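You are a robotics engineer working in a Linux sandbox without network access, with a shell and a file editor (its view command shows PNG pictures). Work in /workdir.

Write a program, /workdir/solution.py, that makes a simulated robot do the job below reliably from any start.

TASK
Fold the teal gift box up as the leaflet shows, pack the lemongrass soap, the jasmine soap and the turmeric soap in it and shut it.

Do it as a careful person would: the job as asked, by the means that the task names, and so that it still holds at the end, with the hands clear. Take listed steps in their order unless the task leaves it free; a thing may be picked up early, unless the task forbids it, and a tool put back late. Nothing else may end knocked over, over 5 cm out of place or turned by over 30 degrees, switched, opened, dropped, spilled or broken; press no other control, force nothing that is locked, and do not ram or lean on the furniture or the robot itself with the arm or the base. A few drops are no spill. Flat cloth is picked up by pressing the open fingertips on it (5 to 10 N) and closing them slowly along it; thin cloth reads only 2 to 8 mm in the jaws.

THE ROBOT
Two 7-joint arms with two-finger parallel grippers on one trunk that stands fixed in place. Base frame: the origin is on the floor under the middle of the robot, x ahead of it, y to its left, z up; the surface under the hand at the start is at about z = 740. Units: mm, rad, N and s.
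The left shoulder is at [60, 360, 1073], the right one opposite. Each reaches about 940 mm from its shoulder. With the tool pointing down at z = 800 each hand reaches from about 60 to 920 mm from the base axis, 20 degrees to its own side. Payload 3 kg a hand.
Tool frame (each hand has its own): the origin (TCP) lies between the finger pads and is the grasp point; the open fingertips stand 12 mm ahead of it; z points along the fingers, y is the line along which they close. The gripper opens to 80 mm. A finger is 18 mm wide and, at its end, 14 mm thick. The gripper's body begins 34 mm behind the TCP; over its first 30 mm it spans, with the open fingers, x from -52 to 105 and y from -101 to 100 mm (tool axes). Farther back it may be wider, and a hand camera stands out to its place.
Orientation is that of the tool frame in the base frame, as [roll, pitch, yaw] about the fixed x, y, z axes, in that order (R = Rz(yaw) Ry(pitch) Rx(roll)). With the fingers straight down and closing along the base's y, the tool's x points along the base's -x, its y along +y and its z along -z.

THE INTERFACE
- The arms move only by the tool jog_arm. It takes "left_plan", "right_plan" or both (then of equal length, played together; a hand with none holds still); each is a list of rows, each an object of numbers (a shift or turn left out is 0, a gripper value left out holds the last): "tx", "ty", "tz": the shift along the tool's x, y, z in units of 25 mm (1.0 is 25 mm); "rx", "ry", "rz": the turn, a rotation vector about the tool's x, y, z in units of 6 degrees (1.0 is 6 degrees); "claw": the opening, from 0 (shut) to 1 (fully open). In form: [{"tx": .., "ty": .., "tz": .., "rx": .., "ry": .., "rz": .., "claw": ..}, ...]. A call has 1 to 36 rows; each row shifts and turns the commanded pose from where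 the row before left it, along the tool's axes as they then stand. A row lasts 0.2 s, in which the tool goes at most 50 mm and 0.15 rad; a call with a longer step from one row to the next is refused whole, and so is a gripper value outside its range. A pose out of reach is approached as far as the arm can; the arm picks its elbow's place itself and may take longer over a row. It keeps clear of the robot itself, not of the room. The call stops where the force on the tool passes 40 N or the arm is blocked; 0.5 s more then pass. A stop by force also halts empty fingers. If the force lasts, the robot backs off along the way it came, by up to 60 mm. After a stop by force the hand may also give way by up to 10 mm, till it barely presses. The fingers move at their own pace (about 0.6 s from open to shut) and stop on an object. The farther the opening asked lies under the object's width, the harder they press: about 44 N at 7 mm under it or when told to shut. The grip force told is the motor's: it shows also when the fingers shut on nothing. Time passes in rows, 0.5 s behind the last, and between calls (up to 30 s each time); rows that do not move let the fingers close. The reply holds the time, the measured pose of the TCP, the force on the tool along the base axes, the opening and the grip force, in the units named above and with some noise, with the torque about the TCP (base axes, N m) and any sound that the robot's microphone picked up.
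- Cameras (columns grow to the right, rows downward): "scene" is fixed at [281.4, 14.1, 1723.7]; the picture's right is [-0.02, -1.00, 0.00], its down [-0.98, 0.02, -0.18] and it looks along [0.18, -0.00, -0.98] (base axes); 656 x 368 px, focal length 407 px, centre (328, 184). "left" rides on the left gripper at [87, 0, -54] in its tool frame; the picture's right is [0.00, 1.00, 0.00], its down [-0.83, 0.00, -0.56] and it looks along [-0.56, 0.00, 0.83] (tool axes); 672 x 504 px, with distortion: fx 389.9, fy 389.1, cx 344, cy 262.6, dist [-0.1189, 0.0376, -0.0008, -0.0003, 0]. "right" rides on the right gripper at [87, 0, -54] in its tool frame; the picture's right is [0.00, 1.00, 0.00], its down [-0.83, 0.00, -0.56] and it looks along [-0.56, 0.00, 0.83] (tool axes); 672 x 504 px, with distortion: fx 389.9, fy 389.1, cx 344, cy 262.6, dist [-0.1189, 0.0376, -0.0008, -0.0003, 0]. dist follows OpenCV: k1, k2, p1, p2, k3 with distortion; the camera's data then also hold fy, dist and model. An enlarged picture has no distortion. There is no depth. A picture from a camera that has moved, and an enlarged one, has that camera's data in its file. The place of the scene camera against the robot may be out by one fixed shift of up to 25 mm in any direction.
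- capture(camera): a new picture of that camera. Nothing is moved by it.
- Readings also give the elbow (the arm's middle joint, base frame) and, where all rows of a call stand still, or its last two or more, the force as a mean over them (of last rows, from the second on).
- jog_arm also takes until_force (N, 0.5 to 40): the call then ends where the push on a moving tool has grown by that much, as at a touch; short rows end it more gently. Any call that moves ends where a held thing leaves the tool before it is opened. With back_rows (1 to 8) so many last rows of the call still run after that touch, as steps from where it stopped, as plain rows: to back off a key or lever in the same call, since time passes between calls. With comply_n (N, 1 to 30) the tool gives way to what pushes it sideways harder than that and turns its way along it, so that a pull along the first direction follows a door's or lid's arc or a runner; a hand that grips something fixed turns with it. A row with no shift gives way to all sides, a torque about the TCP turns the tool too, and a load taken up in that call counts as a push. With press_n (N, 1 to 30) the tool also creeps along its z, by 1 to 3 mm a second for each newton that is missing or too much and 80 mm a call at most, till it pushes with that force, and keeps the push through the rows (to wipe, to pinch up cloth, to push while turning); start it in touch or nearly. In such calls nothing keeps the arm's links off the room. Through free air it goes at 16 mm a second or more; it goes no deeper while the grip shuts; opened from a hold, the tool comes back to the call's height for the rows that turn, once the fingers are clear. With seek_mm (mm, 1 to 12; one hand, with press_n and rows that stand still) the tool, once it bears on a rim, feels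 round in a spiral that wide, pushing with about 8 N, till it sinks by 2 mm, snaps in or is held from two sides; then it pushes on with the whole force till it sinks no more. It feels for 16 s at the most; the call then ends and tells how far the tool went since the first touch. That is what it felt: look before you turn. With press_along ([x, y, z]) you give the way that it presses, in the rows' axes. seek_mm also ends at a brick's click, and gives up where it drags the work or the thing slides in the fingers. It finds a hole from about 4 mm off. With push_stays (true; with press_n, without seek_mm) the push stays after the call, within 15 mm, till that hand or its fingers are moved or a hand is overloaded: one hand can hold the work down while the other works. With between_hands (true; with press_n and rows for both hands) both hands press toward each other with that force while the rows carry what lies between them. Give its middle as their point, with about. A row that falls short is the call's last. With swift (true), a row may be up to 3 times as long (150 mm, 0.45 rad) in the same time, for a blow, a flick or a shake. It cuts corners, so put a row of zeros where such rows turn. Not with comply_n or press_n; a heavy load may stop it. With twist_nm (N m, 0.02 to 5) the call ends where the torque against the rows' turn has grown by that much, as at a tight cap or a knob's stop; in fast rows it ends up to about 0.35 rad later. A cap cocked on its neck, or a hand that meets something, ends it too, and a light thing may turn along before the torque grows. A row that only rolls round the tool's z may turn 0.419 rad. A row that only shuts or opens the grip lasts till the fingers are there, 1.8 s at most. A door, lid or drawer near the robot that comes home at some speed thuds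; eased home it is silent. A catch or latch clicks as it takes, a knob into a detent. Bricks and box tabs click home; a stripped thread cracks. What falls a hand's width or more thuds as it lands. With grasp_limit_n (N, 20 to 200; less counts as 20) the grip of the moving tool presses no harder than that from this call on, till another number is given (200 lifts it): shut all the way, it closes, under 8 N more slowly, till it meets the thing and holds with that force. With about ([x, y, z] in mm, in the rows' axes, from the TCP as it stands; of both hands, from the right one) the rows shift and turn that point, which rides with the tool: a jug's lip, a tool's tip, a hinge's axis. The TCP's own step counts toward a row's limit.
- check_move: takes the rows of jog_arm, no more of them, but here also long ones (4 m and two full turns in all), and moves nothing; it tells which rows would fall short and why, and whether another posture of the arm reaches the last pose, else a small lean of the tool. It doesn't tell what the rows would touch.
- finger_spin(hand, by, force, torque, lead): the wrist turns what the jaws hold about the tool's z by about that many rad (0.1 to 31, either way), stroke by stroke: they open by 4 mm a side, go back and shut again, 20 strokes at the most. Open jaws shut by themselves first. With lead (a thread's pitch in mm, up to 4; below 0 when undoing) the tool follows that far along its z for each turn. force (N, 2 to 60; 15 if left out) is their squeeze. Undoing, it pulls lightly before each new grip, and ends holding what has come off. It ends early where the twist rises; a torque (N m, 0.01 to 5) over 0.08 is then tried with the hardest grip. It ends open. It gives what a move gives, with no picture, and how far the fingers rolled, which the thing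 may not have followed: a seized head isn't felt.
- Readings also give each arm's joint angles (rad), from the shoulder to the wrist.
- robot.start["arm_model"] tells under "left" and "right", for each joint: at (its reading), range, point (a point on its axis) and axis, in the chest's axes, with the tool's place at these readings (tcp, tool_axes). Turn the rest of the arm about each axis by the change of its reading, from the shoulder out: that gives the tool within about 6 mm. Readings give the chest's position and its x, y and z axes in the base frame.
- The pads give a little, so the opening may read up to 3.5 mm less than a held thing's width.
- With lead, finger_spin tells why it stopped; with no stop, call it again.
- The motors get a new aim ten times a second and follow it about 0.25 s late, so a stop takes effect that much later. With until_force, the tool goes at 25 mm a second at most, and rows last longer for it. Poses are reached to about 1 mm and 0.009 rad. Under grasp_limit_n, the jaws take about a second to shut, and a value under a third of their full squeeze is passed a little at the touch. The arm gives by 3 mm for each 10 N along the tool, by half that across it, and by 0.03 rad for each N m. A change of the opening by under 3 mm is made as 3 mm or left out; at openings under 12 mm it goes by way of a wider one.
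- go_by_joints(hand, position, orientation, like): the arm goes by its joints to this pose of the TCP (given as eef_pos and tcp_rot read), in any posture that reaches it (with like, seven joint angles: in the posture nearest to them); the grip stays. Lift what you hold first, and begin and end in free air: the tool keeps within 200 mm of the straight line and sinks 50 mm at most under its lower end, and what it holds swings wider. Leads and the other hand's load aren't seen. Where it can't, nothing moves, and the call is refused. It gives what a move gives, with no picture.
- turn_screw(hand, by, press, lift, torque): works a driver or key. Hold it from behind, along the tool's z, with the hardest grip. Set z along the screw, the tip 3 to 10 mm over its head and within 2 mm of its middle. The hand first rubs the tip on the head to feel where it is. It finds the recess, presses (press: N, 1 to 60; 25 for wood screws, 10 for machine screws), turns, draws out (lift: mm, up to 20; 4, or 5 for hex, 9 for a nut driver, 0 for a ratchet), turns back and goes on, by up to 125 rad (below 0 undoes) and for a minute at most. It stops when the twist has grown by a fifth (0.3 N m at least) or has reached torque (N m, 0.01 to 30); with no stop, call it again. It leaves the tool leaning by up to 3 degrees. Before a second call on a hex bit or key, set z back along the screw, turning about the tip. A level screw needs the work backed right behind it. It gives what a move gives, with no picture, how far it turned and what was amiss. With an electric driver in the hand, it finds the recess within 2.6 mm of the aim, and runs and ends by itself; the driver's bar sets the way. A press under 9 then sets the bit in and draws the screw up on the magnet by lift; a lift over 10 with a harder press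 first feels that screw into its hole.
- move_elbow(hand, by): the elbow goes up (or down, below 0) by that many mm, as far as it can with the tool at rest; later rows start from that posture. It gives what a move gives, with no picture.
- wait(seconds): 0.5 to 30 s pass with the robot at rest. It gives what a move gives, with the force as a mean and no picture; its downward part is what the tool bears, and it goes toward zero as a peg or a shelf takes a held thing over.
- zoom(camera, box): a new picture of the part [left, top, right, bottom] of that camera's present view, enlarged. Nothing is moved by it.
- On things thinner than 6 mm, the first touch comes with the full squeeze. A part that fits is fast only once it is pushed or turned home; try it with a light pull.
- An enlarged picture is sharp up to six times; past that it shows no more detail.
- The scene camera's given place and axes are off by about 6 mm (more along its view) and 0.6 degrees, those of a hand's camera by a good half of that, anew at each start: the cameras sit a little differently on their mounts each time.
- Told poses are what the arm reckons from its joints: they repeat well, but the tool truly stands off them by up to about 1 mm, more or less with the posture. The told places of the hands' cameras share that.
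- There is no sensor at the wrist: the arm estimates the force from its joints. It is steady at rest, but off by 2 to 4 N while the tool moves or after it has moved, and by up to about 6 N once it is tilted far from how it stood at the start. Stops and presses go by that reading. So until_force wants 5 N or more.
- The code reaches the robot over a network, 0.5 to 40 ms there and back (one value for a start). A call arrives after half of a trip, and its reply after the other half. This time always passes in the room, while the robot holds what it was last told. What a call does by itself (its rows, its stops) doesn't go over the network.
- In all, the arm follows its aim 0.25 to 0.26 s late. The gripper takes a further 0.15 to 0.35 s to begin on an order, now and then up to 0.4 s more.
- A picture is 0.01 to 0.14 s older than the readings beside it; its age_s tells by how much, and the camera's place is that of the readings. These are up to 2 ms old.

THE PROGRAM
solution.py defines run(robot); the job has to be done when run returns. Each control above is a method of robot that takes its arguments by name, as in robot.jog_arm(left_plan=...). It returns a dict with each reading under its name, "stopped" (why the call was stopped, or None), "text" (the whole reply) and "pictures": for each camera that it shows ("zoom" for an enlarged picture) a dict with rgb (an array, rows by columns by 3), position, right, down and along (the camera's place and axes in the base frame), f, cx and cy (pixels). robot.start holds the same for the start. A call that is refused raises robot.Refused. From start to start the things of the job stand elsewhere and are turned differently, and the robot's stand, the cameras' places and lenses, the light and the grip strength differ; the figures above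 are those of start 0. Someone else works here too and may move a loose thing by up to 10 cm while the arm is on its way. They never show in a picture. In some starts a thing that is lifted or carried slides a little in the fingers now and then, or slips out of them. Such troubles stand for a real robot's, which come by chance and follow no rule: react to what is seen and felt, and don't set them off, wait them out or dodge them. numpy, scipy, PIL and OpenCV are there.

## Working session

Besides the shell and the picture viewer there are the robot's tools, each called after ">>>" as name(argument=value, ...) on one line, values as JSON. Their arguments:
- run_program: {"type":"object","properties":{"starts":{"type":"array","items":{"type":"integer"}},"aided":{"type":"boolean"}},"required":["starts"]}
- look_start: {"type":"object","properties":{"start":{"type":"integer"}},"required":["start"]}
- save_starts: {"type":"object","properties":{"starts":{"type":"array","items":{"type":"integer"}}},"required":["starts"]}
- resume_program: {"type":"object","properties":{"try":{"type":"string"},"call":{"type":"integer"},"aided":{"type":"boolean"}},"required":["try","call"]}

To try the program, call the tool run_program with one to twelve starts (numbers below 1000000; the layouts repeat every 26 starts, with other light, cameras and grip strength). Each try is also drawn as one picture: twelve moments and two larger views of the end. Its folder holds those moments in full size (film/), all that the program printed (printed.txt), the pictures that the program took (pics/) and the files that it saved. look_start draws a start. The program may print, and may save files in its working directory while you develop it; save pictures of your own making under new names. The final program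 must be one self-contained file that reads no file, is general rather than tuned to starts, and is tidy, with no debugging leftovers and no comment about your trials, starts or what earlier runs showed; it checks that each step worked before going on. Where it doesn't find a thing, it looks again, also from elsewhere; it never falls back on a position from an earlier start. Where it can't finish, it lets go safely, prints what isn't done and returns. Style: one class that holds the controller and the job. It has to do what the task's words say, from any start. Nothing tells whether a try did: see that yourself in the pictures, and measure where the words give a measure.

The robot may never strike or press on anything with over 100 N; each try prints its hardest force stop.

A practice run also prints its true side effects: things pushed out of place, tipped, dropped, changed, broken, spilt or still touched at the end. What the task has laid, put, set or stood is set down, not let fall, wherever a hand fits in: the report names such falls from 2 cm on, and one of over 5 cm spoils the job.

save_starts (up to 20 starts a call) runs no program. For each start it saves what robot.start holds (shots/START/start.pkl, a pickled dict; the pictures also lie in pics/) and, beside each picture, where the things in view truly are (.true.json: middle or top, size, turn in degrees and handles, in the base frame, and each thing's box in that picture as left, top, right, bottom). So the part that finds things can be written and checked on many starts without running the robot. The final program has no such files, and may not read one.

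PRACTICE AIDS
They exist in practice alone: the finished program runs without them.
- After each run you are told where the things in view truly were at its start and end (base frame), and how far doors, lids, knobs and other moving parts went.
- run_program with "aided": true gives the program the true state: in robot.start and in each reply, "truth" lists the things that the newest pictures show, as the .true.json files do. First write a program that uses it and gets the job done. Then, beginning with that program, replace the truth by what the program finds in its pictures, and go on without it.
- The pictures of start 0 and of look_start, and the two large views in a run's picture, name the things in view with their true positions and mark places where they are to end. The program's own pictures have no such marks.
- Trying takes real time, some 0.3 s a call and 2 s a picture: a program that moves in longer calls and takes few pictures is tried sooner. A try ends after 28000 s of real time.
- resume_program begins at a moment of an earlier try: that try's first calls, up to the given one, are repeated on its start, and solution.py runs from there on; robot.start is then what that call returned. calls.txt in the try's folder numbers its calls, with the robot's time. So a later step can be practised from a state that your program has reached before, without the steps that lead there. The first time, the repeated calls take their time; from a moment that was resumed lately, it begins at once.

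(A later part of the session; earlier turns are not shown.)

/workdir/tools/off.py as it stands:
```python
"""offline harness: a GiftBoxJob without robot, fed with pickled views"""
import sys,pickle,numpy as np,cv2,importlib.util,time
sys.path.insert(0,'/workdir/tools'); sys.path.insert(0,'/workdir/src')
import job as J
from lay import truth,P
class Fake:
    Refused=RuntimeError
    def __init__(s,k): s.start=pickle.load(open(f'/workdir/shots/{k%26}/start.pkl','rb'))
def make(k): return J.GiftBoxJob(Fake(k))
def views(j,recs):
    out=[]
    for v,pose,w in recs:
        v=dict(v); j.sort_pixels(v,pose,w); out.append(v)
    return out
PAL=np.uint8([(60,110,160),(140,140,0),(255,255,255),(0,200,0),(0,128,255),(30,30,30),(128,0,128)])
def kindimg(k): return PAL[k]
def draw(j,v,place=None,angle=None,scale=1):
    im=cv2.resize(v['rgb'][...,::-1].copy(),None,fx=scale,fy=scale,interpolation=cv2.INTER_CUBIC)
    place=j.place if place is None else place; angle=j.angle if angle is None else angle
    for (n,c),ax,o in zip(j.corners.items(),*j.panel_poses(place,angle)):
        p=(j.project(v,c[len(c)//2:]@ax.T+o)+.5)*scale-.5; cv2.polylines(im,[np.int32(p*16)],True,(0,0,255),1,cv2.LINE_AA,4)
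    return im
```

```bash
cd /workdir && sed -n 800,1170p src/job.py
```

```text
            frame = (*(start + share * (end - start)), (share - 0.55) * (goal[2] - self.place[2]))
            return self.to(0, SIDE[hand] * apart, z, SIDE[hand] * 90, (4, SIDE[hand] * 8), pace=6, claw=0, frame=frame)

        self.move({hand: [{**at(hand, 0, 170), "pace": 35, "claw": 80}] for hand in SIDE})
        self.confirm()
        self.move({hand: [{**at(hand, 0, 50), "pace": 25}] for hand in SIDE})
        for hand in SIDE:
            self.land(hand, at(hand, 0, BOARD + 2), 15)
        self.move({hand: [*(at(hand, share, self.aim[hand][2]) for share in np.linspace(0.1, 1.15, 8)), STILL] for hand in SIDE})
        self.move({hand: self.ascent(hand, 90) for hand in SIDE})

    def drag_box(self, goal):
        """Draw the box to a place by its front wall."""
        hand = "left" if self.place[1] > 20 else "right"

        def at(z, pace=35, frame=None):
            return self.to(-57.5, 0, z, SIDE[hand] * 90, pace=pace, frame=frame)

        self.approach(hand, {**at(90), "claw": 26}, height=170)
        self.confirm()
        self.go(hand, at(55), at(28, 6), {"claw": 0}, STILL)
        self.go(hand, at(28, 10, goal), STILL, {"claw": 26}, at(90, 15, goal))

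    def arrange(self):
        """Clear the soaps out of the way and bring the box to its station."""
        for _ in range(16):
            for name in self.loose():
                if self.in_the_way(self.soaps[name][:2]):
                    self.park(name)
            goal = self.next_place(self.place, 130, 60)
            if goal is None:
                return
            (self.drag_box if self.locked else self.slide_box)(goal)
            self.place = goal
            views = self.overview(outs=(200,))
            if not self.measure(views):
                self.survey()
        raise RuntimeError("the box does not follow the hand")

    def settle(self, creases=(), upset=False):
        """See to it that the box is at its station with room round it, and read these creases."""
        for _ in range(6):
            try:
                if upset:
                    self.survey(creases)
                    self.arrange()
                self.stand_by()
                views = [self.look(hand) for hand in SIDE]
                if self.measure(views, creases) and not self.cluttered(views) and not self.strayed():
                    return views
            except self.troubles as trouble:
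                print("While arranging things:", trouble)
                self.let_go()
            upset = True
        raise RuntimeError("the box cannot be brought to where it is worked on")

    def strayed(self):
        return abs(self.place[0] - self.station()) > 16 or abs(self.place[1]) > 35 or abs(self.place[2]) > 8

    # ------------------------------------------------------------------ folding

    def hold(self, hand, u, v, opening, force=22):
        """Pin the box down with the fingertips of one hand."""
        def step(z):
            return self.to(u, v, z, SIDE[hand] * 90, (0, SIDE[hand] * 8), claw=opening)

        self.approach(hand, step(75))
        self.confirm()
        self.land(hand, step(BOARD + 1.1), force)

    def lift_edge(self, hand, step, width, angles, sag=0.0):
        """Press a finger's back against the edge of a flat panel and turn the panel up by friction.

        step(out, z) puts the finger's back so far out from the crease.  Gives the table's height and
        how much farther out than expected the edge was felt.
        """
        outward = unit((step(1, 0)["pose"] - step(0, 0)["pose"])[:2])

        def leaning(out, z, pace=6):
            """The hand leans a little, for two fingertips that rub on the table together chatter."""
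            return {"pose": step(out, z + 0.7)["pose"] - (0, 0, 0, 0, *(3 * outward)), "pace": pace, "claw": 0}

        self.approach(hand, leaning(width + 6, 10), height=75)
        table = self.land(hand, leaning(width + 6, 0), 0) - 0.7
        if not angles:
            return table, 0
        self.go(hand, leaning(width - 3.5, table - 0.8, 2), STILL)
        give = (self.aim[hand] - self.pose(hand))[:3]
        shift = -3.5 - give[:2] @ outward
        path = []
        for angle in angles:
            (cos, sin), radius, preload = ray(angle), width - sag * angle, 1 - angle / 120
            path.append(leaning(shift + radius * cos + 1.5 * sin + min(give[:2] @ outward, -2.5) * preload,
                                table + radius * sin + 1.5 * (1 - cos) + give[2] * preload - angle / 15))
        self.go(hand, *path, STILL)
        return table, shift

    def fold_up(self, hand, name, hinge, azimuth, grab, seconds):
        """Turn a panel up at a point of its crease, get a finger behind it and bend it over, grab mm from the crease."""
        outward = -self.faces[name][0][0, :2]
        width = ((self.corners[name][:, :2] - hinge) @ outward).max()
        final, shift = self.bend[name.split()[-1]], 0

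        def step(out, z, pace=6):
            return self.to(*(hinge + outward * (out + shift + FINGER)), z, azimuth, pace=pace)

        def behind(angle):
            cos, sin = ray(angle)
            if angle <= 90:
                return step(width * cos + 1.5 * sin - 2.5 * cos ** 2,
                            max(table + 1.5, 1.5 * (1 - cos) + width * (sin - 1) + grab))
            return step(grab * cos + 1.5 * sin, 1.5 * (1 - cos) + grab * sin)

        table, shift = self.lift_edge(hand, step, width, range(4, 41, 4) if self.angle[name] < 10 else ())
        self.go(hand, step(width + 5, max(table + 2, self.pose(hand)[2] - 4)), step(width + 5, table + 1.5), STILL)
        self.go(hand, *map(behind, np.arange(15, final, 6)), behind(final), STILL, STILL)
        self.pause(seconds)
        self.go(hand, *map(behind, np.arange(final, 90, -12)), step(max(16, width * ray(final / 2)[0]), grab + 2, 8), step(24, 60, 15))

    def fold_side(self, hand):
        sign = SIDE[hand]
        self.hold(OTHER[hand], 28, -sign * 50, 80)
        self.fold_up(hand, f"{hand} side", np.array([-22, sign * 96.5]), sign * 180, 27, 8)
        self.angle.update({f"{hand} front ear": -12, f"{hand} back ear": -12})

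    def fold_ear(self, hand, end):
        """Pinch an ear and swing it round its crease into the box."""
        sign, way, final = SIDE[hand], 1 if end == "back" else -1, self.bend["ear"]

        def at(angle, z=21, pace=8, claw=None):
            u, v = (58.2, 96.5) + 40 * ray(-angle)
            return self.to(way * u, sign * v, z, sign * (90 + way * (90 - angle)), pace=pace, claw=claw)

        first = max(0, self.angle[f"{hand} {end} ear"])
        self.hold(OTHER[hand], 0, -sign * 64, 50, 18)
        self.approach(hand, at(first, claw=36), height=80)
        self.go(hand, {"claw": 0}, STILL, *map(at, np.arange(first + 7.5, final, 7.5)), at(final), STILL, STILL)
        self.pause(6)
        self.go(hand, *map(at, np.arange(final - 7.5, 87, -7.5)), at(87), {"claw": 30}, at(87, 60, 12))

    def fold_front(self):
        """Raise the front wall, roll it over the ears and push its tabs home."""
        hand, opening = "right", 30

        def at(u, z, pace=6, claw=None):
            return self.to(u, -58, z, -90, pace=pace, claw=claw)

        def step(out, z, pace=6, gap=0):
            return at(-61.5 - out - FINGER - gap / 2, z, pace, gap)

        def behind(angle, radius, lower, gap):
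            cos, sin = ray(angle)
            return step(radius * cos + 1.5 * sin, table + max(0.3, 1.5 * (1 - cos) + radius * sin - lower), gap=gap)

        def rolled(wall, curl):
            out, z = 39 * ray(wall) + 7 * ray(wall + 0.58 * curl) + 23.5 * ray(wall + curl) + 1.5 * ray(wall + curl - 90)
            return step(out, z + 1.5, gap=opening)

        self.hold("left", 100, 28, 80, 26)
        table, _ = self.lift_edge(hand, step, 85.5, [*range(2, 20, 2), *range(20, 57, 3)], sag=1 / 15)
        self.go(hand, *(behind(angle, min(92, 79 + 0.7 * (56 - angle)), 6, 0) for angle in range(52, 9, -6)),
                step(92.5, table + 7, gap=opening), STILL, STILL)
        self.go(hand, *(behind(angle, 82.5 - angle / 15, 11, opening) for angle in range(16, 69, 4)), STILL)
        self.go(hand, *(rolled(*curl) for curl in ((62, 25), (70, 28), (77, 33), (83, 42), (86, 55), (86, 66), (86, 76))), STILL)
        self.go(hand, rolled(86, 90), at(-54.5, 40, 3), at(-51.5, 28, 3), at(-49.5, 15, 3), at(-49, 8, 2), at(-49, 4.6, 1), STILL)
        for gap in (24, 18, 13, 0):
            self.go(hand, at(-63 + max(gap, 10) / 2, 4.6, 2, gap), *[STILL] * 4)
        self.angle.update({"front wall": 90, "wall top": 80, "inner wall": 100})
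        self.clicks = 0
        for z in (1, -2, -4, -6):
            if self.go(hand, at(-58, z, 0.7), STILL, STILL, may_stop=True) or self.clicks >= 2:
                break
        self.locked = self.clicks >= 2
        self.go(hand, at(-58, 5, 2), {"claw": 20}, STILL, at(-58, 60, 8))
        if self.locked:
            self.go(hand, at(-50.5, 52, 8, claw=0), STILL, STILL)
            self.land(hand, at(-50.5, 42.5), 34)
            self.angle.update({"wall top": 88, "inner wall": 91})
            self.angle.update({f"{side} front ear": 90 for side in SIDE})
            self.rise(hand, 75)

    def fold_wing(self, hand):
        sign = SIDE[hand]
        self.hold(OTHER[hand], 128, -sign * 56, 60)
        self.fold_up(hand, f"{hand} wing", np.array([168, sign * 92]), sign * 180, 21, 8)

    def fold_flap(self):
        """Crease the flap only lightly: its spring against the front wall is what keeps the lid shut."""
        self.hold("left", 125, 50, 80, 26)
        self.fold_up("right", "flap", np.array([213.5, -26]), -90, 21, 2)

    def fold_back(self):
        """Take the lid by its right wing and stand it up together with the back wall."""
        def at(angle, out=13, pace=8):
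            u, z = (61.5, BOARD / 2) + 88.5 * ray(angle) + out * ray(angle + 90)
            return self.to(u, -91.5, z, 0, (25 - angle, 0), pace=pace)

        first, final = self.angle["back wall"], self.bend["wall"]
        self.hold("left", -72, 55, 80)
        self.approach("right", {**at(first, 70), "claw": 30}, height=150)
        self.go("right", at(first, 50), at(first), {"claw": 0}, STILL)
        self.go("right", *map(at, np.arange(first + 5, final, 5)), at(final), STILL)
        self.pause(20)
        self.go("right", *map(at, range(85, 54, -5)), {"claw": 24}, STILL, at(55, 45))

    def crease(self, name, fold, *args):
        """Fold a panel, further each time, till it keeps its angle."""
        kind = name.split()[-1]
        wanted, slack, _, most = CREASES[kind]
        for _ in range(5):
            folded = self.attempt(fold, *args)
            if folded:
                self.angle[name] = wanted
            self.settle([name], upset=not folded)
            if self.angle[name] >= wanted - slack:
                return
            if folded and self.angle[name] > wanted / 2:
                self.bend[kind] = min(most, self.bend[kind] + (wanted - self.angle[name]) / KEPT)
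        raise RuntimeError(f"the {name} does not stay folded")

    def lock_front(self):
        for _ in range(4):
            folded = self.attempt(self.fold_front)
            self.settle(["front wall"] if self.locked else ["front wall", "wall top", "inner wall"], upset=not folded)
            if self.locked and self.angle["front wall"] > 80:
                return
            self.locked = False
        raise RuntimeError("the front wall's tabs do not catch")

    # ------------------------------------------------------------------ packing and shutting

    def place_soap(self, name):
        self.stand_by(out=210)
        hand = self.grasp(name, (SOAP_LENGTH,), 13)
        sign, v = SIDE[hand], SOAPS[name][1]

        def at(v, z, pace=25):
            return self.to(SOAP_U, v, z, sign * 90, pace=pace)

        here = {"pose": self.aim[hand]}
        if self.in_tray(here["pose"][:2]):
            self.carry(hand, self.shifted(here, (0, 0, 46), pace=8))
        else:
            self.carry(hand, self.shifted(here, (0, 0, 32), pace=10), at(sign * 200, 45), at(sign * 170, 61))
            self.confirm()
        self.carry(hand, at(v, 61))
        self.put(hand, at(v, BOARD + 13), 73)
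        self.soaps[name] = np.array([*placed(self.place, (SOAP_U, v)), self.place[2]])

    def pack(self, name):
        """Lay a soap at its place in the box."""
        for _ in range(6):
            views = self.settle(upset=not self.attempt(self.place_soap, name))
            if not self.find_soap(views, name, self.soaps[name][:2]):
                self.survey()
            u, v = within(self.place, self.soaps[name][:2]) - (SOAP_U, SOAPS[name][1])
            if abs(u) < 10 and abs(v) < 6 and abs(wrap(self.soaps[name][2] - self.place[2], 180)) < 8:
                self.packed.append(name)
                return
        raise RuntimeError(f"the {name} soap does not get into the box")

    def close_lid(self):
        """Swing the lid over with the right hand while the left one stops the box and then tucks the flap in."""
        def tilted(point, roll, out, pace=8):
            u, z = point + out * ray(-roll)
            return self.to(u, -22, z, -90, (roll, 0), pace=pace, claw=80)

        def push(angle):
            wall, roll = np.interp(angle, (48, 80, 100), (48, 77, 90)), np.interp(angle, (70, 130), (10, 35))
            point = on_lid(wall, angle - wall, np.interp(angle, (60, 100, 140), (97, 90, 85)))
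            if angle <= 75:
                point = on_lid(wall, angle - wall, 113) + (1.5 * ray(angle)[0], 0) - 16 * ray(90 - roll)
            return tilted(point, roll, 40 + FINGER)

        def rock(lid, pace=3):
            """One fingertip backs the back wall; the other bears on the lid."""
            heel = np.array([63.0, 25.0])
            return tilted(heel, np.degrees(np.arccos((heel - on_lid(90, lid, 0)) @ ray(lid) / 80)) - lid, -40, pace)

        def front(u, v, z, pace=35, claw=None):
            return self.to(u, v, z, 180, (-30, 0), pace=pace, claw=claw)

        def tuck(lid, flap, radius=22, back=0, pace=3):
            u, z = on_lid(90, lid, 113, 0) + radius * ray(90 + lid + flap) + 1.5 * ray(lid + flap)
            return front(u - 7.6 - back, 22, max(z, 51.5) - 4.4, pace)

        def together(**steps):
            """Move both hands, each by as much farther as its arm has given way."""
            self.move({hand: [self.shifted(step, (self.aim[hand] - self.pose(hand))[:3] * (1, 0, 1)), STILL]
                       for hand, step in steps.items()})

        self.approach("right", self.shifted(push(40), (0, 0, 100)), height=180)
        self.approach("left", front(-95, 0, 90, claw=70))
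        self.confirm()
        self.go("left", front(-85, 0, 20, 10), front(-71, 0, 12, 3))
        self.go("right", {**push(40), "pace": 15}, *map(push, range(46, 101, 6)))
        self.go("right", *map(push, range(105, 146, 5)))
        self.go("left", front(-110, 0, 20, claw=0), front(-120, 22, 70))
        self.go("right", rock(62, 4), rock(66), STILL)
        self.go("left", tuck(66, 35, back=30, pace=35), tuck(66, 35, pace=10))
        for lid, flap, radius in ((66, 55, 22), (66, 70, 22), (66, 85, 22), (66, 100, 22), (66, 112, 22), (66, 114, 22),
                                  (69, 112, 23), (72, 109, 23), (74, 107, 21), (76, 105, 17), (78, 103, 14)):
            together(left=tuck(lid, flap, radius), right=rock(lid))
        self.go("left", front(-100, 22, 70, 10), self.to(-110, 150, 130, 110))
        for lid in (84, 87, 90, 92):
            self.go("right", rock(lid, 1), STILL)
        self.pause(6)
        self.go("right", rock(80, 2), STILL, self.shifted(rock(80), (15, 0, 40), pace=6))
        self.angle.update({"back wall": 88, "lid": 92, "flap": 88})

    def shut(self):
        for _ in range(4):
            closed = self.attempt(self.close_lid)
            self.pause(5)
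            self.settle(["back wall", "lid"], upset=not closed)
            if self.angle["back wall"] > 80 and self.angle["back wall"] + self.angle["lid"] > 174:
                return
        raise RuntimeError("the lid does not stay shut")

    # ------------------------------------------------------------------ the job

    def attempt(self, action, *args):
        """Try an action; if it runs into trouble, let go and tell so."""
        try:
            action(*args)
        except self.troubles as trouble:
            print("Trying again:", trouble)
            self.let_go()
            return False
        return True

    def prepare(self):
        self.calibrate()
        self.settle(upset=True)

    def steps(self):
        """What is to be done: for each step its name, its method and the method's arguments."""
        def creases(fold, pattern, *cases):
            return [("fold the " + pattern.format(*case), self.crease, pattern.format(*case), fold, *case) for case in cases]

        hands = [(hand,) for hand in SIDE]
        return [("make room for the work", self.prepare),
                *creases(self.fold_side, "{} side", *hands),
                *creases(self.fold_ear, "{} {} ear", *((hand, end) for hand in SIDE for end in ("back", "front"))),
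                ("lock the front wall", self.lock_front),
                *creases(self.fold_wing, "{} wing", *hands),
                *creases(self.fold_flap, "flap", ()),
                *creases(self.fold_back, "back wall", ()),
                *((f"pack the {name} soap", self.pack, name) for name in SOAPS),
                ("shut the lid", self.shut)]

    def run(self):
        steps = self.steps()
        for index, (_, method, *args) in enumerate(steps):
            try:
                method(*args)
            except self.troubles as trouble:
                print(f"Giving up: {trouble}. Not done:", "; ".join(step[0] for step in steps[index:]))
                self.attempt(self.let_go)
                return
        print("The box is folded, packed and shut.")


def run(robot):
    GiftBoxJob(robot).run()
```

```bash
cd /workdir && sed -n '115,127p;157,166p;195,206p;331,346p' runs/061_start0/log.txt | cut -c1-520; cat src/t_log.py
```

```text
124 262s approach:217<hold:866 R[0.0 -65.1 110.3]a-90 F[2 -2 0] w50/0 s51 err[-0.1 -0.2 -0.2] 
125 264s approach:222<hold:866 R[-0.5 -64.5 75.1]a-90 F[0 -1 0] w50/0 s51 err[-0.1 -0.2 -0.2] 
   fit [126, 127] True [(248, 272), (130, 133)] [436.5 0.3 0.1] err[-0.1 -0.2 -0.1] LBE77/86
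128 269s land:229<hold:868 R[0.2 -64.9 3.8]a-90 F[0 -4 14] w50/0 s51 err[-0.1 -0.2 -0.1] 
129 271s approach:217<fold_ear:935 L[67.7 57.7 80.5]a104 F[-0 -0 2] w36/0 s46 err[-0.2 -0.2 -0.2] 
130 272s approach:222<fold_ear:935 L[67.2 57.6 21.5]a104 F[-1 -0 2] w36/0 s47 err[-0.1 -0.3 -0.1] 
131 276s fold_ear:936<crease:1010 L[23.0 78.7 21.6]a26 F[0 -1 2] w2/44 s51 err[12.8 -7.7 8.4] LBE146 !! ['stopped in row 14 (right hand): the force on the tool passed its limit at 43 N (the readings are from after the stop); the commanded pose is now the measured one'] STOP stopped in row 14 (right hand): the force on the tool passed its limit at 43 N (the readings are from after th
132 281s let_go:299<crease:1010 L[23.5 78.8 181.2]a26 F[0 -0 2] w10/0 s51 err[17.4 -13.4 6.9] RS85 LBE86 LS79
133 286s let_go:299<crease:1010 R[0.2 -65.3 179.6]a-90 F[1 -1 1] w58/0 s51 err[17.3 -13.1 7.0] 
   LET GO
134 287s stand_back:282<overview:540 L[23.4 78.9 251.2]a26 F[-1 -1 2] w10/0 s52 R[-0.4 -65.9 249.9]a-90 F[0 -1 0] w58/0 s54 err[17.3 -13.1 7.0] 
135 290s stand_back:283<overview:540 L[114.4 379.4 401.3]a90 F[0 -0 2] w80/0 s47 R[112.7 -382.7 398.2]a-90 F[0 -1 0] w80/0 s59 err[17.1 -12.7 7.1] 
138 292s stand_back:283<overview:540 L[114.0 198.5 401.2]a90 F[0 0 3] w80/0 s32 R[113.0 -202.3 399.3]a-90 F[1 -2 1] w80/0 s46 err[17.4 -13.0 7.0] 
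162 333s land:229<hold:868 R[-0.2 -64.1 4.2]a-90 F[0 -6 19] w50/0 s48 err[-0.8 -0.2 -0.0] 
163 336s approach:217<fold_ear:935 L[-98.1 96.8 80.6]a-0 F[0 -1 2] w37/0 s56 err[-0.8 -0.5 -0.0] 
164 337s approach:222<fold_ear:935 L[-98.3 96.8 21.4]a-0 F[0 0 2] w37/0 s57 err[-0.8 -0.5 -0.0] 
165 343s fold_ear:936<crease:1010 L[-25.0 79.2 21.9]a156 F[0 -1 3] w2/44 s55 err[-11.9 -7.5 -9.1] LS89 LFE147 !! ['stopped in row 25 (right hand): the force on the tool passed its limit at 40 N (the readings are from after the stop); the commanded pose is now the measured one'] STOP stopped in row 25 (right hand): the force on the tool passed its limit at 40 N (the readings are from after th
166 348s let_go:299<crease:1010 L[-26.1 79.4 179.5]a156 F[-1 -1 3] w10/0 s55 err[-16.5 -14.5 -6.5] RS80 LS72 LFE78
167 353s let_go:299<crease:1010 R[0.6 -63.2 179.4]a-90 F[1 -2 1] w58/0 s49 err[-16.5 -14.5 -6.5] 
   LET GO
168 354s stand_back:282<overview:540 L[-26.8 79.5 249.7]a156 F[2 0 2] w10/0 s57 R[1.5 -63.0 250.4]a-90 F[1 -1 1] w58/0 s51 err[-16.5 -14.5 -6.5] 
169 357s stand_back:283<overview:540 L[113.3 382.1 399.7]a90 F[0 -0 3] w80/0 s77 R[115.3 -378.6 399.3]a-90 F[1 -2 -0] w80/0 s56 err[-16.4 -14.5 -7.0] 
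172 359s stand_back:283<overview:540 L[113.4 201.1 400.4]a90 F[-0 -0 3] w80/0 s67 R[114.8 -197.6 399.9]a-90 F[1 -2 0] w80/0 s43 err[-16.4 -14.5 -6.5] 
196 400s land:229<hold:868 R[0.6 -62.8 4.2]a-90 F[-1 -4 14] w50/0 s50 err[-0.5 0.1 -0.0] 
197 402s approach:217<fold_ear:935 L[-66.4 57.6 79.4]a78 F[1 -0 3] w36/0 s46 err[-0.5 0.1 -0.0] 
198 404s approach:222<fold_ear:935 L[-67.5 57.6 21.2]a78 F[1 0 3] w36/0 s46 err[-0.5 0.1 -0.0] 
199 408s fold_ear:936<crease:1010 L[-24.5 77.9 20.6]a159 F[-6 -12 2] w4/44 s41 err[1.0 -5.0 -4.1] t3 LS79 LFE148
200 414s fold_ear:937<crease:1010 L[-24.0 78.8 20.4]a160 F[-5 -11 2] w5/44 s41 R[2.4 -59.5 5.0]a-90 F[6 8 14] w50/0 s50 err[0.7 -5.7 -4.0] t3 
201 417s fold_ear:938<crease:1010 L[-60.1 54.7 21.2]a88 F[0 -0 2] w30/0 s46 err[-1.5 -4.0 -1.5] LS84 LFE86 !! ['stopped in row 11 (right hand): the force on the tool passed its limit at 61 N (the readings are from after the stop); the commanded pose is now the measured one'] STOP stopped in row 11 (right hand): the force on the tool passed its limit at 61 N (the readings are from after th
202 422s let_go:299<crease:1010 L[-59.6 54.8 179.7]a88 F[1 0 1] w38/0 s46 err[-1.5 -4.1 -1.6] 
203 427s let_go:299<crease:1010 R[1.7 -61.7 179.9]a-90 F[1 -1 0] w58/0 s50 err[-1.5 -4.1 -1.6] 
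   LET GO
204 428s stand_back:282<overview:540 L[-58.8 54.4 250.7]a88 F[-0 0 2] w38/0 s49 R[1.3 -61.7 249.9]a-90 F[1 -0 -0] w58/0 s52 err[-1.5 -4.1 -1.6] 
205 432s stand_back:283<overview:540 L[123.0 379.1 400.2]a90 F[1 -0 2] w80/0 s60 R[114.3 -378.8 399.6]a-90 F[2 -0 1] w80/0 s57 err[-1.9 -3.6 -1.4] 
208 435s stand_back:283<overview:540 L[121.2 199.8 400.4]a90 F[0 0 2] w80/0 s49 R[115.9 -198.7 399.4]a-90 F[1 -1 0] w80/0 s44 err[-1.7 -4.1 -1.5] 
324 659s land:229<hold:868 L[98.5 26.5 3.8]a89 F[-4 4 23] w80/0 s58 err[-0.4 -0.3 -0.2] 
325 660s approach:217<lift_edge:882 R[-166.7 -58.0 74.3]a-91 F[1 -2 1] w0/34 s42 err[-0.6 -0.2 -0.2] 
326 662s approach:222<lift_edge:882 R[-167.1 -58.8 10.6]a-91 F[2 -2 1] w0/35 s42 err[-0.6 -0.1 -0.3] 
327 665s land:229<lift_edge:883 R[-166.6 -58.0 0.5]a-91 F[1 -2 3] w0/34 s42 err[-0.6 -0.0 -0.2] 
328 667s lift_edge:886<fold_front:959 R[-159.9 -57.9 0.9]a-91 F[-6 -3 5] w0/34 s43 err[-0.7 -0.0 -0.2] 
329 672s lift_edge:894<fold_front:959 R[-122.2 -58.3 66.1]a-91 F[-7 -3 6] w0/34 s42 err[-2.6 0.2 -0.4] FW39 WT14 IW13
330 677s fold_front:960<lock_front:1022 R[-182.0 -57.9 6.9]a-91 F[2 -1 1] w30/0 s41 err[-2.6 0.2 -0.4] FW15 WT1 IW1
331 681s fold_front:962<lock_front:1022 R[-121.7 -57.4 63.2]a-91 F[-3 -0 3] w30/0 s39 err[-2.6 0.2 -0.3] FW56 WT12 IW10
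332 684s fold_front:963<lock_front:1022 R[-64.8 -57.5 57.6]a-91 F[2 0 10] w30/1 s41 err[-2.5 0.2 -0.2] RFE107 FW94 WT37 IW12 LS78
333 686s fold_front:964<lock_front:1022 R[-57.1 -57.8 47.3]a-91 F[0 -2 7] w30/0 s41 err[-5.4 0.3 -0.4] RS81 FW93 WT56 IW23 LS80 !! ['stopped in row 11 (right hand): the force on the tool passed its limit at 44 N (the readings are from after the stop); the commanded pose is now the measured one'] STOP stopped in row 11 (right hand): the force on the tool passed its limit at 44 N (the readings are from after th
334 691s let_go:299<lock_front:1022 L[101.6 27.4 178.1]a89 F[-1 -0 1] w80/0 s58 err[-5.3 0.3 -0.3] RFE102 FW91 WT58 LFE103
335 696s let_go:299<lock_front:1022 R[-56.0 -57.4 177.7]a-91 F[1 -1 1] w35/0 s41 err[-33.9 2.8 -4.0] RFE84 FW51 WT31 IW11 LFE87
   LET GO
336 698s stand_back:282<overview:540 L[101.6 26.8 248.4]a89 F[-0 -1 2] w80/0 s58 R[-55.7 -57.1 248.2]a-91 F[0 -2 0] w35/0 s44 err[-33.9 2.8 -4.0] 
337 701s stand_back:283<overview:540 L[105.6 381.6 398.1]a90 F[-0 -1 2] w80/0 s59 R[121.6 -379.0 396.1]a-90 F[0 -1 1] w80/0 s57 err[-34.1 2.3 -3.9] 
340 703s stand_back:283<overview:540 L[109.2 201.3 398.5]a90 F[0 0 3] w80/0 s47 R[118.5 -197.1 396.4]a-90 F[1 -2 -0] w80/0 s45 err[-34.1 2.7 -4.0] 
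# ---- development logging (not part of the final program)
import pickle, sys, time, os
_SH={'right side':'RS','left side':'LS','right front ear':'RFE','left front ear':'LFE','right back ear':'RBE','left back ear':'LBE','front wall':'FW','wall top':'WT','inner wall':'IW','back wall':'BW','lid':'LID','right wing':'RW','left wing':'LW','flap':'FL'}
_PIV={'RS':(0,-96.5),'LS':(0,96.5),'FW':(-61.5,0),'BW':(61.5,0)}
_FLAT={'WT':((-100.5,0),'FW'),'IW':((-107.5,0),'FW WT'),'LID':((100.5,0),'BW'),'FL':((213.5,0),'BW LID'),'RW':((157.3,-91.85),'BW LID'),'LW':((157.3,91.85),'BW LID'),
      'RFE':((-58.3,-116.8),'RS'),'LFE':((-58.3,116.8),'LS'),'RBE':((58.2,-116.8),'RS'),'LBE':((58.2,116.8),'LS')}
def _f(x,n=1): return '['+' '.join(f'{a:.{n}f}' for a in x)+']'
class _Log:
    def __init__(s,robot,n0=0):
        s.r=robot; s.start=robot.start; s.Refused=robot.Refused; s.n=n0; s.ang={}; s.soap={}; s.tp=None; s.box=None; s.job=None; s.f=open('log.txt','w'); s.note(robot.start); s.last={}; s.clock=0
    def w(s,t): s.f.write(t+'\n'); s.f.flush()
    def note(s,r):
        A=[];B=[]; T=r.get('truth') or []
        for t in T:
            n=t['name']
            if n=='teal gift box': s.box=t; A.append((0,0)); B.append(t['centre'][:2])
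            elif 'now' in t: s.ang[_SH[n[14:].replace('lid wing','wing').replace('lid flap','flap')]]=t['now']
            elif 'soap' in n: s.soap[n.split()[0]]=t
        for t in T:
            if 'now' in t:
                k=_SH[t['name'][14:].replace('lid wing','wing').replace('lid flap','flap')]
                if k in _PIV: A.append(_PIV[k]); B.append(t['pivot'][:2])
                elif all(abs(s.ang.get(x,90))<2 for x in _FLAT[k][1].split()): A.append(_FLAT[k][0]); B.append(t['pivot'][:2])
        if len(A)>=3:
            A=np.array(A,float);B=np.array(B,float); a=A-A.mean(0); b=B-B.mean(0)
            y=np.degrees(np.arctan2((a[:,0]*b[:,1]-a[:,1]*b[:,0]).sum(),(a*b).sum())); s.tp=np.r_[B.mean(0)-placed((0,0,y),A.mean(0)),y]
        elif s.box: s.tp=np.r_[s.box['centre'][:2],s.box['yaw']+90]
    def where(s):
        f=sys._getframe(2); o=[]
        while f and len(o)<2:
            if f.f_code.co_name not in('move','go','<listcomp>','pause','look','call','wrapped','attempt'): o.append(f'{f.f_code.co_name}:{f.f_lineno}')
            f=f.f_back
        return '<'.join(o)
    def err(s):
        j=s.job
        return '' if s.tp is None else 'err'+_f([*within(s.tp,j.place[:2]),wrap(j.place[2]-s.tp[2])])
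    def __getattr__(s,name):
        def call(**kw):
            try: r=getattr(s.r,name)(**kw)
            except s.Refused as e: s.w(f'REFUSED {name} {s.where()} {e}'); s.n+=0; raise
            s.n+=1; s.note(r); j=s.job; s.clock=r.get('clock',s.clock)
            if name!='capture':
                keep=j.reading; j.reading=r; o=f"{s.n} {r['clock']:.0f}s {s.where()} "
                for h in SIDE:
                    if h+'_plan' in kw or name!='jog_arm':
                        p=j.pose(h); o+=f"{h[0].upper()}{_f([*within(j.place,p[:2]),p[2]])}a{p[3]:.0f} F{_f(r[h+'_wrist_force'],0)} w{r[h+'_grip_width']:.0f}/{r[h+'_grasp_force']:.0f} s{j.arm_shape(h,r[h+'_joint angles'])[2]:.0f} "
                j.reading=keep
                ch={k:v for k,v in s.ang.items() if abs(v-s.last.get(k,0))>1.4}; s.last.update(ch)
                o+=s.err()+(f" t{s.box['tilt']}" if s.box and s.box['tilt'] else '')+' '+' '.join(f'{k}{v:.0f}' for k,v in ch.items())
                ex=[l for l in r['text'].split('\n') if l and not l.startswith(('left','right','clock','chest','stops so'))]
                s.w(o+(' !! '+str(ex)[:260] if ex else '')+(' STOP '+r['stopped'][:110] if r['stopped'] else ''))
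            return r
        return call
def _patch(name,after):
    orig=getattr(GiftBoxJob,name)
    def wrapped(self,*a,**k):
        r=orig(self,*a,**k); after(self,self.robot,r,*a,**k); return r
    setattr(GiftBoxJob,name,wrapped)
def _look(j,L,v,hand):
    v['n']=L.n; os.makedirs('views',exist_ok=True)
    pickle.dump(({k:x for k,x in v.items() if k not in('kind','teal','rgb')},j.pose(hand),j.reading[hand+'_grip_width'],L.tp,dict(L.ang),dict(L.soap),j.place,dict(j.angle),list(j.creased),j.mount),open(f'views/{L.n}.pkl','wb'))
_patch('look',_look)
_patch('fit_box',lambda j,L,r,views,**k:L.w(f"   fit {[v['n'] for v in views]} {r} {[(int(a),int(b)) for a,b in j.agreement]} {_f(j.place)} {L.err()} "+' '.join(f"{_SH[n]}{j.angle[n]:.0f}/{L.ang.get(_SH[n],0):.0f}" for n in j.creased if abs(j.angle[n]-L.ang.get(_SH[n],-99))>2.5 or n==j.creased[-1])))
_patch('read_crease',lambda j,L,r,views,n:L.w(f"   read {n} {j.angle[n]:.0f} true {L.ang.get(_SH[n])}"))
_patch('find_table',lambda j,L,r,views:L.w(f"   table edge {j.front_edge} room {j.room(0,110)} {j.room(0,240)} {j.room(0,620)}"))
def _soap(j,L,r,views,n,near=None):
    t=L.soap.get(n); p=j.soaps[n] if r else None
    L.w(f"   soap {n} {[v['n'] for v in views]} {r} "+(f"{_f(p)}" if r else '')+(f" err{_f([*(p[:2]-t['centre'][:2]),wrap(p[2]-t['yaw']+90,180)])} z{t['centre'][2]-740:.0f}" if r and t else ''))
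_patch('find_soap',_soap)
_patch('cluttered',lambda j,L,r,views:r and L.w('   CLUTTERED'))
_patch('let_go',lambda j,L,r:L.w('   LET GO'))
RESUME=None; LAST=99
def run(robot):
    first=0
    if RESUME:
        st=pickle.load(open(f'/workdir/runs/{RESUME[0]}/state{RESUME[1]}.pkl','rb')); robot.start.setdefault('arm_model',st['job']['arm_model']); first=RESUME[1]
    L=_Log(robot,st['n'] if RESUME else 0); j=GiftBoxJob(L); L.job=j
    if RESUME: j.__dict__.update({k:v for k,v in st['job'].items() if k!='bend'}); L.ang={**st['ang'],**L.ang}
    steps=j.steps()[:LAST+1]; out=[]
    def wrap_step(i,label,method):
        def go(*a):
            pickle.dump({'n':L.n,'ang':L.ang,'job':{k:v for k,v in j.__dict__.items() if k not in('robot','troubles','reading','steps','hinge','corners','faces','edge_points')}},open(f'state{i}.pkl','wb'))
            L.w(f'=== {i} {label} (call {L.n})'); method(*a)
        return go
    j.steps=lambda:[(s[0],wrap_step(i,s[0],s[1]),*s[2:]) for i,s in enumerate(steps)][first:]
    j.run(); L.w('=== end'); print(L.n,'calls',' '.join(f'{k}{v:.0f}' for k,v in L.ang.items()))
```

```bash
cd /workdir && sed -n '62,77p;100,111p' runs/061_start0/log.txt | cut -c1-260; grep -n -A22 "def ear" tools/dev.py | head -60; cat tools/dry.py | sed -n 1,60p
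```

```text
=== 1 fold the left side (call 73)
74 129s approach:217<hold:866 R[28.0 -50.3 109.5]a-90 F[-0 -2 1] w80/0 s50 err[-0.1 0.3 -0.2] 
75 130s approach:222<hold:866 R[27.4 -49.7 74.7]a-90 F[1 -1 1] w80/0 s49 err[-0.1 0.3 -0.2] 
   fit [76, 77] True [(244, 253), (138, 142)] [435.6 0.6 -0.1] err[-0.4 0.3 -0.1] 
78 135s land:229<hold:868 R[28.2 -49.9 4.0]a-90 F[-1 -5 19] w80/0 s50 err[-0.5 0.1 -0.2] 
79 138s approach:217<lift_edge:882 L[-22.5 155.2 75.4]a180 F[1 -1 2] w0/33 s26 err[-0.6 0.0 -0.2] 
80 140s approach:222<lift_edge:882 L[-22.3 154.8 10.7]a180 F[1 -0 2] w0/33 s29 err[-0.6 -0.1 -0.1] 
81 143s land:229<lift_edge:883 L[-21.8 155.5 0.4]a180 F[2 3 5] w0/33 s29 err[-0.7 -0.2 -0.1] 
82 145s lift_edge:886<fold_up:913 L[-22.1 148.3 0.4]a180 F[-0 9 7] w0/33 s29 err[-0.7 -0.2 -0.1] 
83 147s lift_edge:894<fold_up:913 L[-22.4 141.7 21.8]a180 F[-2 9 3] w0/33 s29 err[-0.7 0.2 -0.3] LS33
84 149s fold_up:914<fold_side:922 L[-22.3 153.7 1.3]a180 F[-1 -1 2] w0/33 s29 err[-0.7 0.2 -0.3] LS11
85 155s fold_up:915<fold_side:922 L[-21.8 86.7 17.8]a180 F[-2 6 14] w0/33 s33 err[-0.8 0.3 -0.3] LBE-20 LS144 LFE-20
86 164s fold_up:916<fold_side:922 L[-21.8 86.0 17.0]a180 F[-1 5 12] w0/33 s33 R[28.7 -50.2 4.0]a-90 F[-0 -6 19] w80/0 s50 err[-0.8 0.3 -0.3] LBE-28 LS146 LFE-28
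87 167s fold_up:917<fold_side:922 L[-22.8 133.6 60.2]a180 F[0 -0 2] w0/33 s29 err[-0.8 0.3 -0.3] LBE-13 LS87 LFE-13
88 171s approach:217<stand_by:277 L[29.2 130.5 180.4]a90 F[0 0 1] w80/0 s51 err[-0.9 0.2 -0.3] 
89 174s approach:217<stand_by:277 R[30.3 -130.0 180.2]a-90 F[2 0 0] w80/0 s47 err[-0.7 0.2 -0.4] 
=== 3 fold the left back ear (call 109)
110 227s approach:217<hold:866 R[-0.1 -65.3 110.4]a-90 F[0 -1 2] w50/0 s52 err[-0.3 -0.4 -0.2] 
111 228s approach:222<hold:866 R[0.5 -65.1 74.9]a-90 F[0 -2 1] w50/0 s51 err[-0.3 -0.4 -0.2] 
   fit [112, 113] True [(256, 288), (120, 121)] [436.2 -0.1 0.1] err[-0.2 -0.5 -0.1] RS88/86
114 234s land:229<hold:868 R[0.2 -64.7 4.1]a-90 F[-1 -4 15] w50/0 s51 err[-0.2 -0.5 -0.1] 
115 237s approach:217<fold_ear:935 L[97.5 96.5 80.3]a180 F[1 0 2] w36/0 s38 err[-0.3 -0.6 -0.1] 
116 238s approach:222<fold_ear:935 L[97.5 96.9 20.9]a180 F[0 0 2] w36/0 s39 err[-0.3 -0.6 -0.1] 
117 244s fold_ear:936<crease:1010 L[25.8 74.9 20.8]a34 F[1 3 2] w2/44 s51 err[-0.4 -1.0 0.1] LBE146 LS90
118 250s fold_ear:937<crease:1010 L[25.9 74.9 20.8]a34 F[1 3 2] w2/44 s51 R[0.4 -64.3 4.1]a-90 F[0 -2 15] w50/0 s51 err[-0.4 -1.0 0.1] 
119 254s fold_ear:938<crease:1010 L[59.4 56.5 60.7]a93 F[-1 -0 1] w30/0 s48 err[-0.4 -1.0 0.1] LBE86 LS87
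120 257s approach:217<stand_by:277 L[30.0 129.9 180.6]a90 F[0 -0 3] w80/0 s48 err[-0.4 -0.9 0.1] 
121 260s approach:217<stand_by:277 R[30.0 -131.5 180.6]a-90 F[1 -1 1] w80/0 s50 err[-0.4 -0.6 -0.1] 
215:def ear(s,h,su,sv,R,w,secs,a=36):
216-    """su: -1 front, +1 back; sv: side"""
217-    pt=lambda along,inner,z,st=8,claw=None: P((su*(58.2-along),sv*(96.5-inner),z),R,st,claw)
218-    W=30; z=16
219-    s.travel(h,pt(-33,-W/2-13.5-16,z)[0],R,claw=W)
220-    s.mv(h,[pt(-33,W/2-11,z),pt(a-8.8,W/2-11,z),{}]); s.show('ear in',hands=(h,))
221-    s.mv(h,[pt(a-8.8,w/2-1.5,z,2,w),{},{},{}])
222-    if secs: s.wait(secs)
223-    s.show('ear over',hands=(h,))
224-    s.mv(h,[pt(a-8.8,W/2-11,z,4,W),{},pt(a-8.8,W/2-11,60,10)]); s.show('ear rest',hands=())
225-Dev.ear=ear
226-
227-def posture(s,h,p,R,sw=45,q7=None):
228-    p,R=s.W(p,R); q,c=FK.ik(h,p,R,sw,np.array([-.4,.9,1,2.3,-1.3,.7,s.r[h+'_joint angles'][6] if q7 is None else q7])); print('   ik',q.round(2),round(c,2))
229-    s.r=s.robot.go_by_joints(hand=h,position=p.tolist(),orientation=Rot.from_matrix(R).as_euler('xyz').tolist(),like=q.tolist()); s.note(s.r); s.cmd[h]=(p,R)
230-Dev.posture=posture
231:def ear(s,h,su,sv,final,secs,r=33,z=6):
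232-    def pose(th,st=8,back=0,zz=z):
233-        e=np.array([-cd(th),sd(th)]); n=np.array([-sd(th),-cd(th)])
234-        turn=np.clip((th-75)/(final-75),0,1)*(180-final)      # hand's long axis from the wall's direction
235-        y=np.array([cd(turn),sd(turn)]); x=np.array([-y[1],y[0]])
236-        a,b=r*e+n*(1.5+back+13.5*abs(n@y)+8.8*abs(n@x))
237-        lean=8*max(0,1-th/75)
238-        return P((su*(58.2-a),sv*(96.5-b),zz+1.2*(lean/8)),ori(sv*90+su*sv*turn,lean),st)
239-    w=pose(0,back=16); s.travel(h,w[0],w[1],claw=0)
240-    s.mv(h,[pose(a) for a in np.arange(0,61,10)]+[{}]); s.show('ear 60',hands=(h,))
241-    s.mv(h,[pose(a) for a in np.arange(70,final,10)]+[pose(final),{},{}])
242-    if secs: s.wait(secs)
243-    s.show('ear over',hands=(h,))
244-    s.mv(h,[pose(a) for a in np.arange(final-10,69,-12)]+[pose(70,back=4),pose(70,12,back=8,zz=60)]); s.show('ear rest',hands=())
245-Dev.ear=ear
246:def ear(s,h,su,sv,final,secs,r=40,z=21):
247-    def pose(th,st=8,zz=z,claw=None):
248-        e=np.array([su*cd(th),-sv*sd(th)])
249-        return P((su*58.2+r*e[0],sv*96.5+r*e[1],zz),ori(np.degrees(np.arctan2(-e[1],-e[0]))),st,claw)
250-    w=pose(0); s.travel(h,w[0],w[1],claw=36,via=ori(sv*90))
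251-    s.mv(h,[{'claw':0},{}]); s.show('ear grip',hands=(h,))
252-    s.mv(h,[pose(a) for a in np.arange(7.5,final,7.5)]+[pose(final),{},{}])
253-    if secs: s.wait(secs)
254-    s.show('ear over',hands=(h,))
255-    s.mv(h,[pose(a) for a in np.arange(final-7.5,87,-7.5)]+[pose(87),{'claw':30},pose(87,12,zz=60)]); s.show('ear rest',hands=())
256-Dev.ear=ear
257-def up(s,h,dz=10,step=10):
258-    s.mv(h,[P(s.tip(h)+[0,0,dz],s.ori(h),step)])
259-    if np.linalg.norm(s.cmd[h][0]-s.meas(h)[0])>1.5: s.cmd[h]=(s.meas(h)[0],s.cmd[h][1])
260-Dev.up=up
261-def dd(a): return np.array([-cd(a),sd(a)])
262-def front(s,h,V,R):
263-    pt=lambda u,z,st=6,w=0,claw=None: P((u-13.5-w/2,V,z),R,st,claw)
264-    s.travel(h,pt(-153,10)[0],R,claw=0)
265-    z0=s.land(h,pt(-153,0)[0][:2],R,0,1.2)
266-    def arc(a,r,below,w=0): return pt(-61.5-r*cd(a)-1.5*sd(a),max(z0+.3,z0+1.5+r*sd(a)-1.5*cd(a)-below),w=w)
267-    s.mv(h,[pt(-152,z0+.3),pt(-144,z0+.3,2),{}]+[arc(a,82.5-a/15,-.3) for a in [*np.arange(2,20,2),*np.arange(20,57,3)]]+[{}]); s.show('lift z0=%.1f'%z0,hands=(h,))
268-    W=30
"""dry run: ideal arms, no vision; checks row limits and hand clearance"""
from off import *
import dev as D
from scipy.spatial.transform import Rotation as Rot
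class Dry(Fake):
    Refused=type('Refused',(Exception,),{})
    def __init__(s,k):
        super().__init__(k); s.r=dict(s.start,stopped=None,text='heard: click, click'); s.worst={}; s.rows=0; s.calls=0
    def jog_arm(s,**kw):
        P={h:kw[h+'_plan'] for h in J.SIDE if h+'_plan' in kw}; n=len(next(iter(P.values()))); assert 1<=n<=36 and all(len(p)==n for p in P.values()); s.rows+=n; s.calls+=1
        f=sys._getframe(1)
        while f.f_code.co_name in('move','go','approach','rise','land','carry','together','lift_edge','hold'): f=f.f_back
        tag=f'{f.f_code.co_name}:{f.f_lineno}'
        for i in range(n):
            S=[]
            for h in J.SIDE:
                R=Rot.from_euler('xyz',s.r[h+'_tcp_rot']).as_matrix(); p=np.array(s.r[h+'_eef_pos'],float)
                if h in P:
                    d=P[h][i]; t=25*np.array([d.get(k,0) for k in('tx','ty','tz')]); w=np.radians(6*np.array([d.get(k,0) for k in('rx','ry','rz')]))
                    assert np.linalg.norm(t)<=50 and np.linalg.norm(w)<=.15,(tag,t,w)
                    p=p+R@t; R=R@Rot.from_rotvec(w).as_matrix(); s.r[h+'_eef_pos']=p; s.r[h+'_tcp_rot']=Rot.from_matrix(R).as_euler('xyz')
                    if 'claw' in d:
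                        s.r[h+'_grip_width']=80*d['claw']; s.r[h+'_grasp_force']=0
                        if d['claw']==0 and tag.startswith('grasp'): s.r[h+'_grip_width']=44 if sys._getframe(4).f_code.co_name=='park' else 68; s.r[h+'_grasp_force']=20
                S.append((p+12.4*R[:,2]-[0,0,740],R,s.r[h+'_grip_width']))
            if np.linalg.norm(S[0][0]-S[1][0])<300:
                g=D.hand_gap(*S)
                if g[0]<s.worst.get(tag,(12,))[0]: s.worst[tag]=(round(g[0]),g[1])
        return dict(s.r)
    def wait(s,seconds): return dict(s.r)
    def go_by_joints(s,**k): return dict(s.r)
k=int(sys.argv[1]); R=Dry(k); G=J.GiftBoxJob
G.look=lambda s,h:None; G.fit_box=lambda s,*a,**k:True; G.cluttered=lambda s,v:False; G.find_soap=lambda s,*a:True; G.swing_elbow=lambda *a:0; G.find_table=lambda *a:0; G.find_box=lambda *a:True
def rc(s,v,n):
    if n not in s.creased: s.creased.append(n)
G.read_crease=rc
j=G(R); j.place=np.array(P[str(k)] if isinstance(P,dict) else P[k],float); j.front_edge=float(sys.argv[2]); ys=np.arange(-620,621,4.); j.far_edge=(ys,np.where(abs(ys)<210,j.front_edge+460,950))
for n,t in truth(k).items():
    if 'soap' in n: j.soaps[n.split()[0]]=np.array([*t['centre'][:2],t['yaw']-90.])
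for n in ('park','slide_box'):
    def w(s,a,f=getattr(G,n),n=n): f(s,a); print(n,a if n=='park' else a.round(),s.soaps[a].round() if n=='park' else '')
    setattr(G,n,w)
j.run(); print(R.rows,R.calls,R.worst)
```

```bash
cd /workdir && ls runs/061_start0 runs/061_start0/film; ls runs | tail -30; cat runs/061_start0/printed.txt | cut -c1-200 | head -30
```

```text
runs/061_start0:
calls.txt
film
film.png
log.txt
pics
printed.txt
solution.py
state0.pkl
state1.pkl
state2.pkl
state3.pkl
state4.pkl
state5.pkl
state6.pkl
state7.pkl
views

runs/061_start0/film:
00_0s.png
01_25s.png
02_63s.png
03_92s.png
04_135s.png
05_174s.png
06_250s.png
07_316s.png
08_445s.png
09_556s.png
10_733s.png
11_797s.png
034_start12
035_start12
036_start12
037_start12
038_start12
039_start12
040_start12
041_start12
042_start12
043_start12
044_start12
045_start12
046_start12
047_start12
048_start12
049_start12
050_start12
051_start12
052_start12
053_start12
054_start12
055_start12
056_start12
057_start0
057_start10
057_start22
058_start0
059_start0
060_start0
061_start0
Trying again: stopped in row 14 (right hand): the force on the tool passed its limit at 43 N (the readings are from after the stop); the commanded pose is now the measured one
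Trying again: stopped in row 25 (right hand): the force on the tool passed its limit at 40 N (the readings are from after the stop); the commanded pose is now the measured one
Trying again: stopped in row 11 (right hand): the force on the tool passed its limit at 61 N (the readings are from after the stop); the commanded pose is now the measured one
Trying again: stopped in row 24 (left hand): the force on the tool passed its limit at 40 N (the readings are from after the stop); the commanded pose is now the measured one
Trying again: stopped in row 25 (left hand): the force on the tool passed its limit at 40 N (the readings are from after the stop); the commanded pose is now the measured one
Trying again: stopped in row 11 (right hand): the force on the tool passed its limit at 44 N (the readings are from after the stop); the commanded pose is now the measured one
While arranging things: stopped in row 7 (right hand): the arm was blocked (forearm on something outside); the commanded pose is now the measured one
While arranging things: stopped in row 7 (right hand): the arm was blocked (forearm on something outside); the commanded pose is now the measured one
While arranging things: stopped in row 7 (right hand): the arm was blocked (forearm on something outside); the commanded pose is now the measured one
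While arranging things: stopped in row 7 (right hand): the arm was blocked (forearm on something outside); the commanded pose is now the measured one
While arranging things: stopped in row 7 (right hand): the arm was blocked (forearm on something outside); the commanded pose is now the measured one
While arranging things: stopped in row 7 (right hand): the arm was blocked (forearm on something outside); the commanded pose is now the measured one
Giving up: the box cannot be brought to where it is worked on. Not done: lock the front wall; fold the left wing; fold the right wing; fold the flap; fold the back wall; pack the lemongrass soap; pack
392 calls RS81 RFE84 RBE82 FW51 BW0 WT31 LW0 IW11 RW1 LBE70 LID-0 FL0 LS81 LFE87
```

```bash
cd /workdir && sed -n '357,362p' runs/061_start0/log.txt | cut -c1-700; sed -n '343,345p' runs/061_start0/calls.txt | cut -c1-300
```

```text
343 714s stand_back:283<overview:540 L[3.8 354.2 398.3]a90 F[-0 0 3] w80/0 s65 R[18.4 -354.4 397.5]a-90 F[1 -2 -0] w80/0 s58 err[-34.1 2.3 -3.9]  !! ['the right forearm leant on something, up to 76 N', 'hardest press of base, trunk or arm so far: 39 N', 'stopped in row 7 (right hand): the arm was blocked (forearm on something outside); the commanded pose is now the measured one'] STOP stopped in row 7 (right hand): the arm was blocked (forearm on something outside); the commanded pose is now t
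344 715s let_go:299<settle:852 L[3.6 354.3 398.3]a90 F[-0 0 3] w80/0 s65 err[-34.1 2.3 -3.9]  !! ['hardest press of base, trunk or arm so far: 39 N']
345 716s let_go:299<settle:852 R[18.2 -354.2 397.6]a-90 F[1 -2 0] w80/0 s59 err[-34.1 2.3 -3.9]  !! ['hardest press of base, trunk or arm so far: 39 N']
   LET GO
346 717s stand_back:283<overview:540 L[105.1 382.6 399.0]a90 F[-1 -0 3] w80/0 s61 R[118.1 -378.5 400.4]a-90 F[0 -1 0] w80/0 s55 err[-34.1 2.3 -3.9]  !! ['hardest press of base, trunk or arm so far: 39 N']
349 719s stand_back:283<overview:540 L[108.0 201.2 399.8]a90 F[0 -0 3] w80/0 s49 R[115.7 -198.1 400.4]a-90 F[-0 -2 0] w80/0 s42 err[-34.1 2.7 -4.0]  !! ['hardest press of base, trunk or arm so far: 39 N']
343 714.3 s jog_arm
344 715.0 s jog_arm
345 715.7 s jog_arm
```

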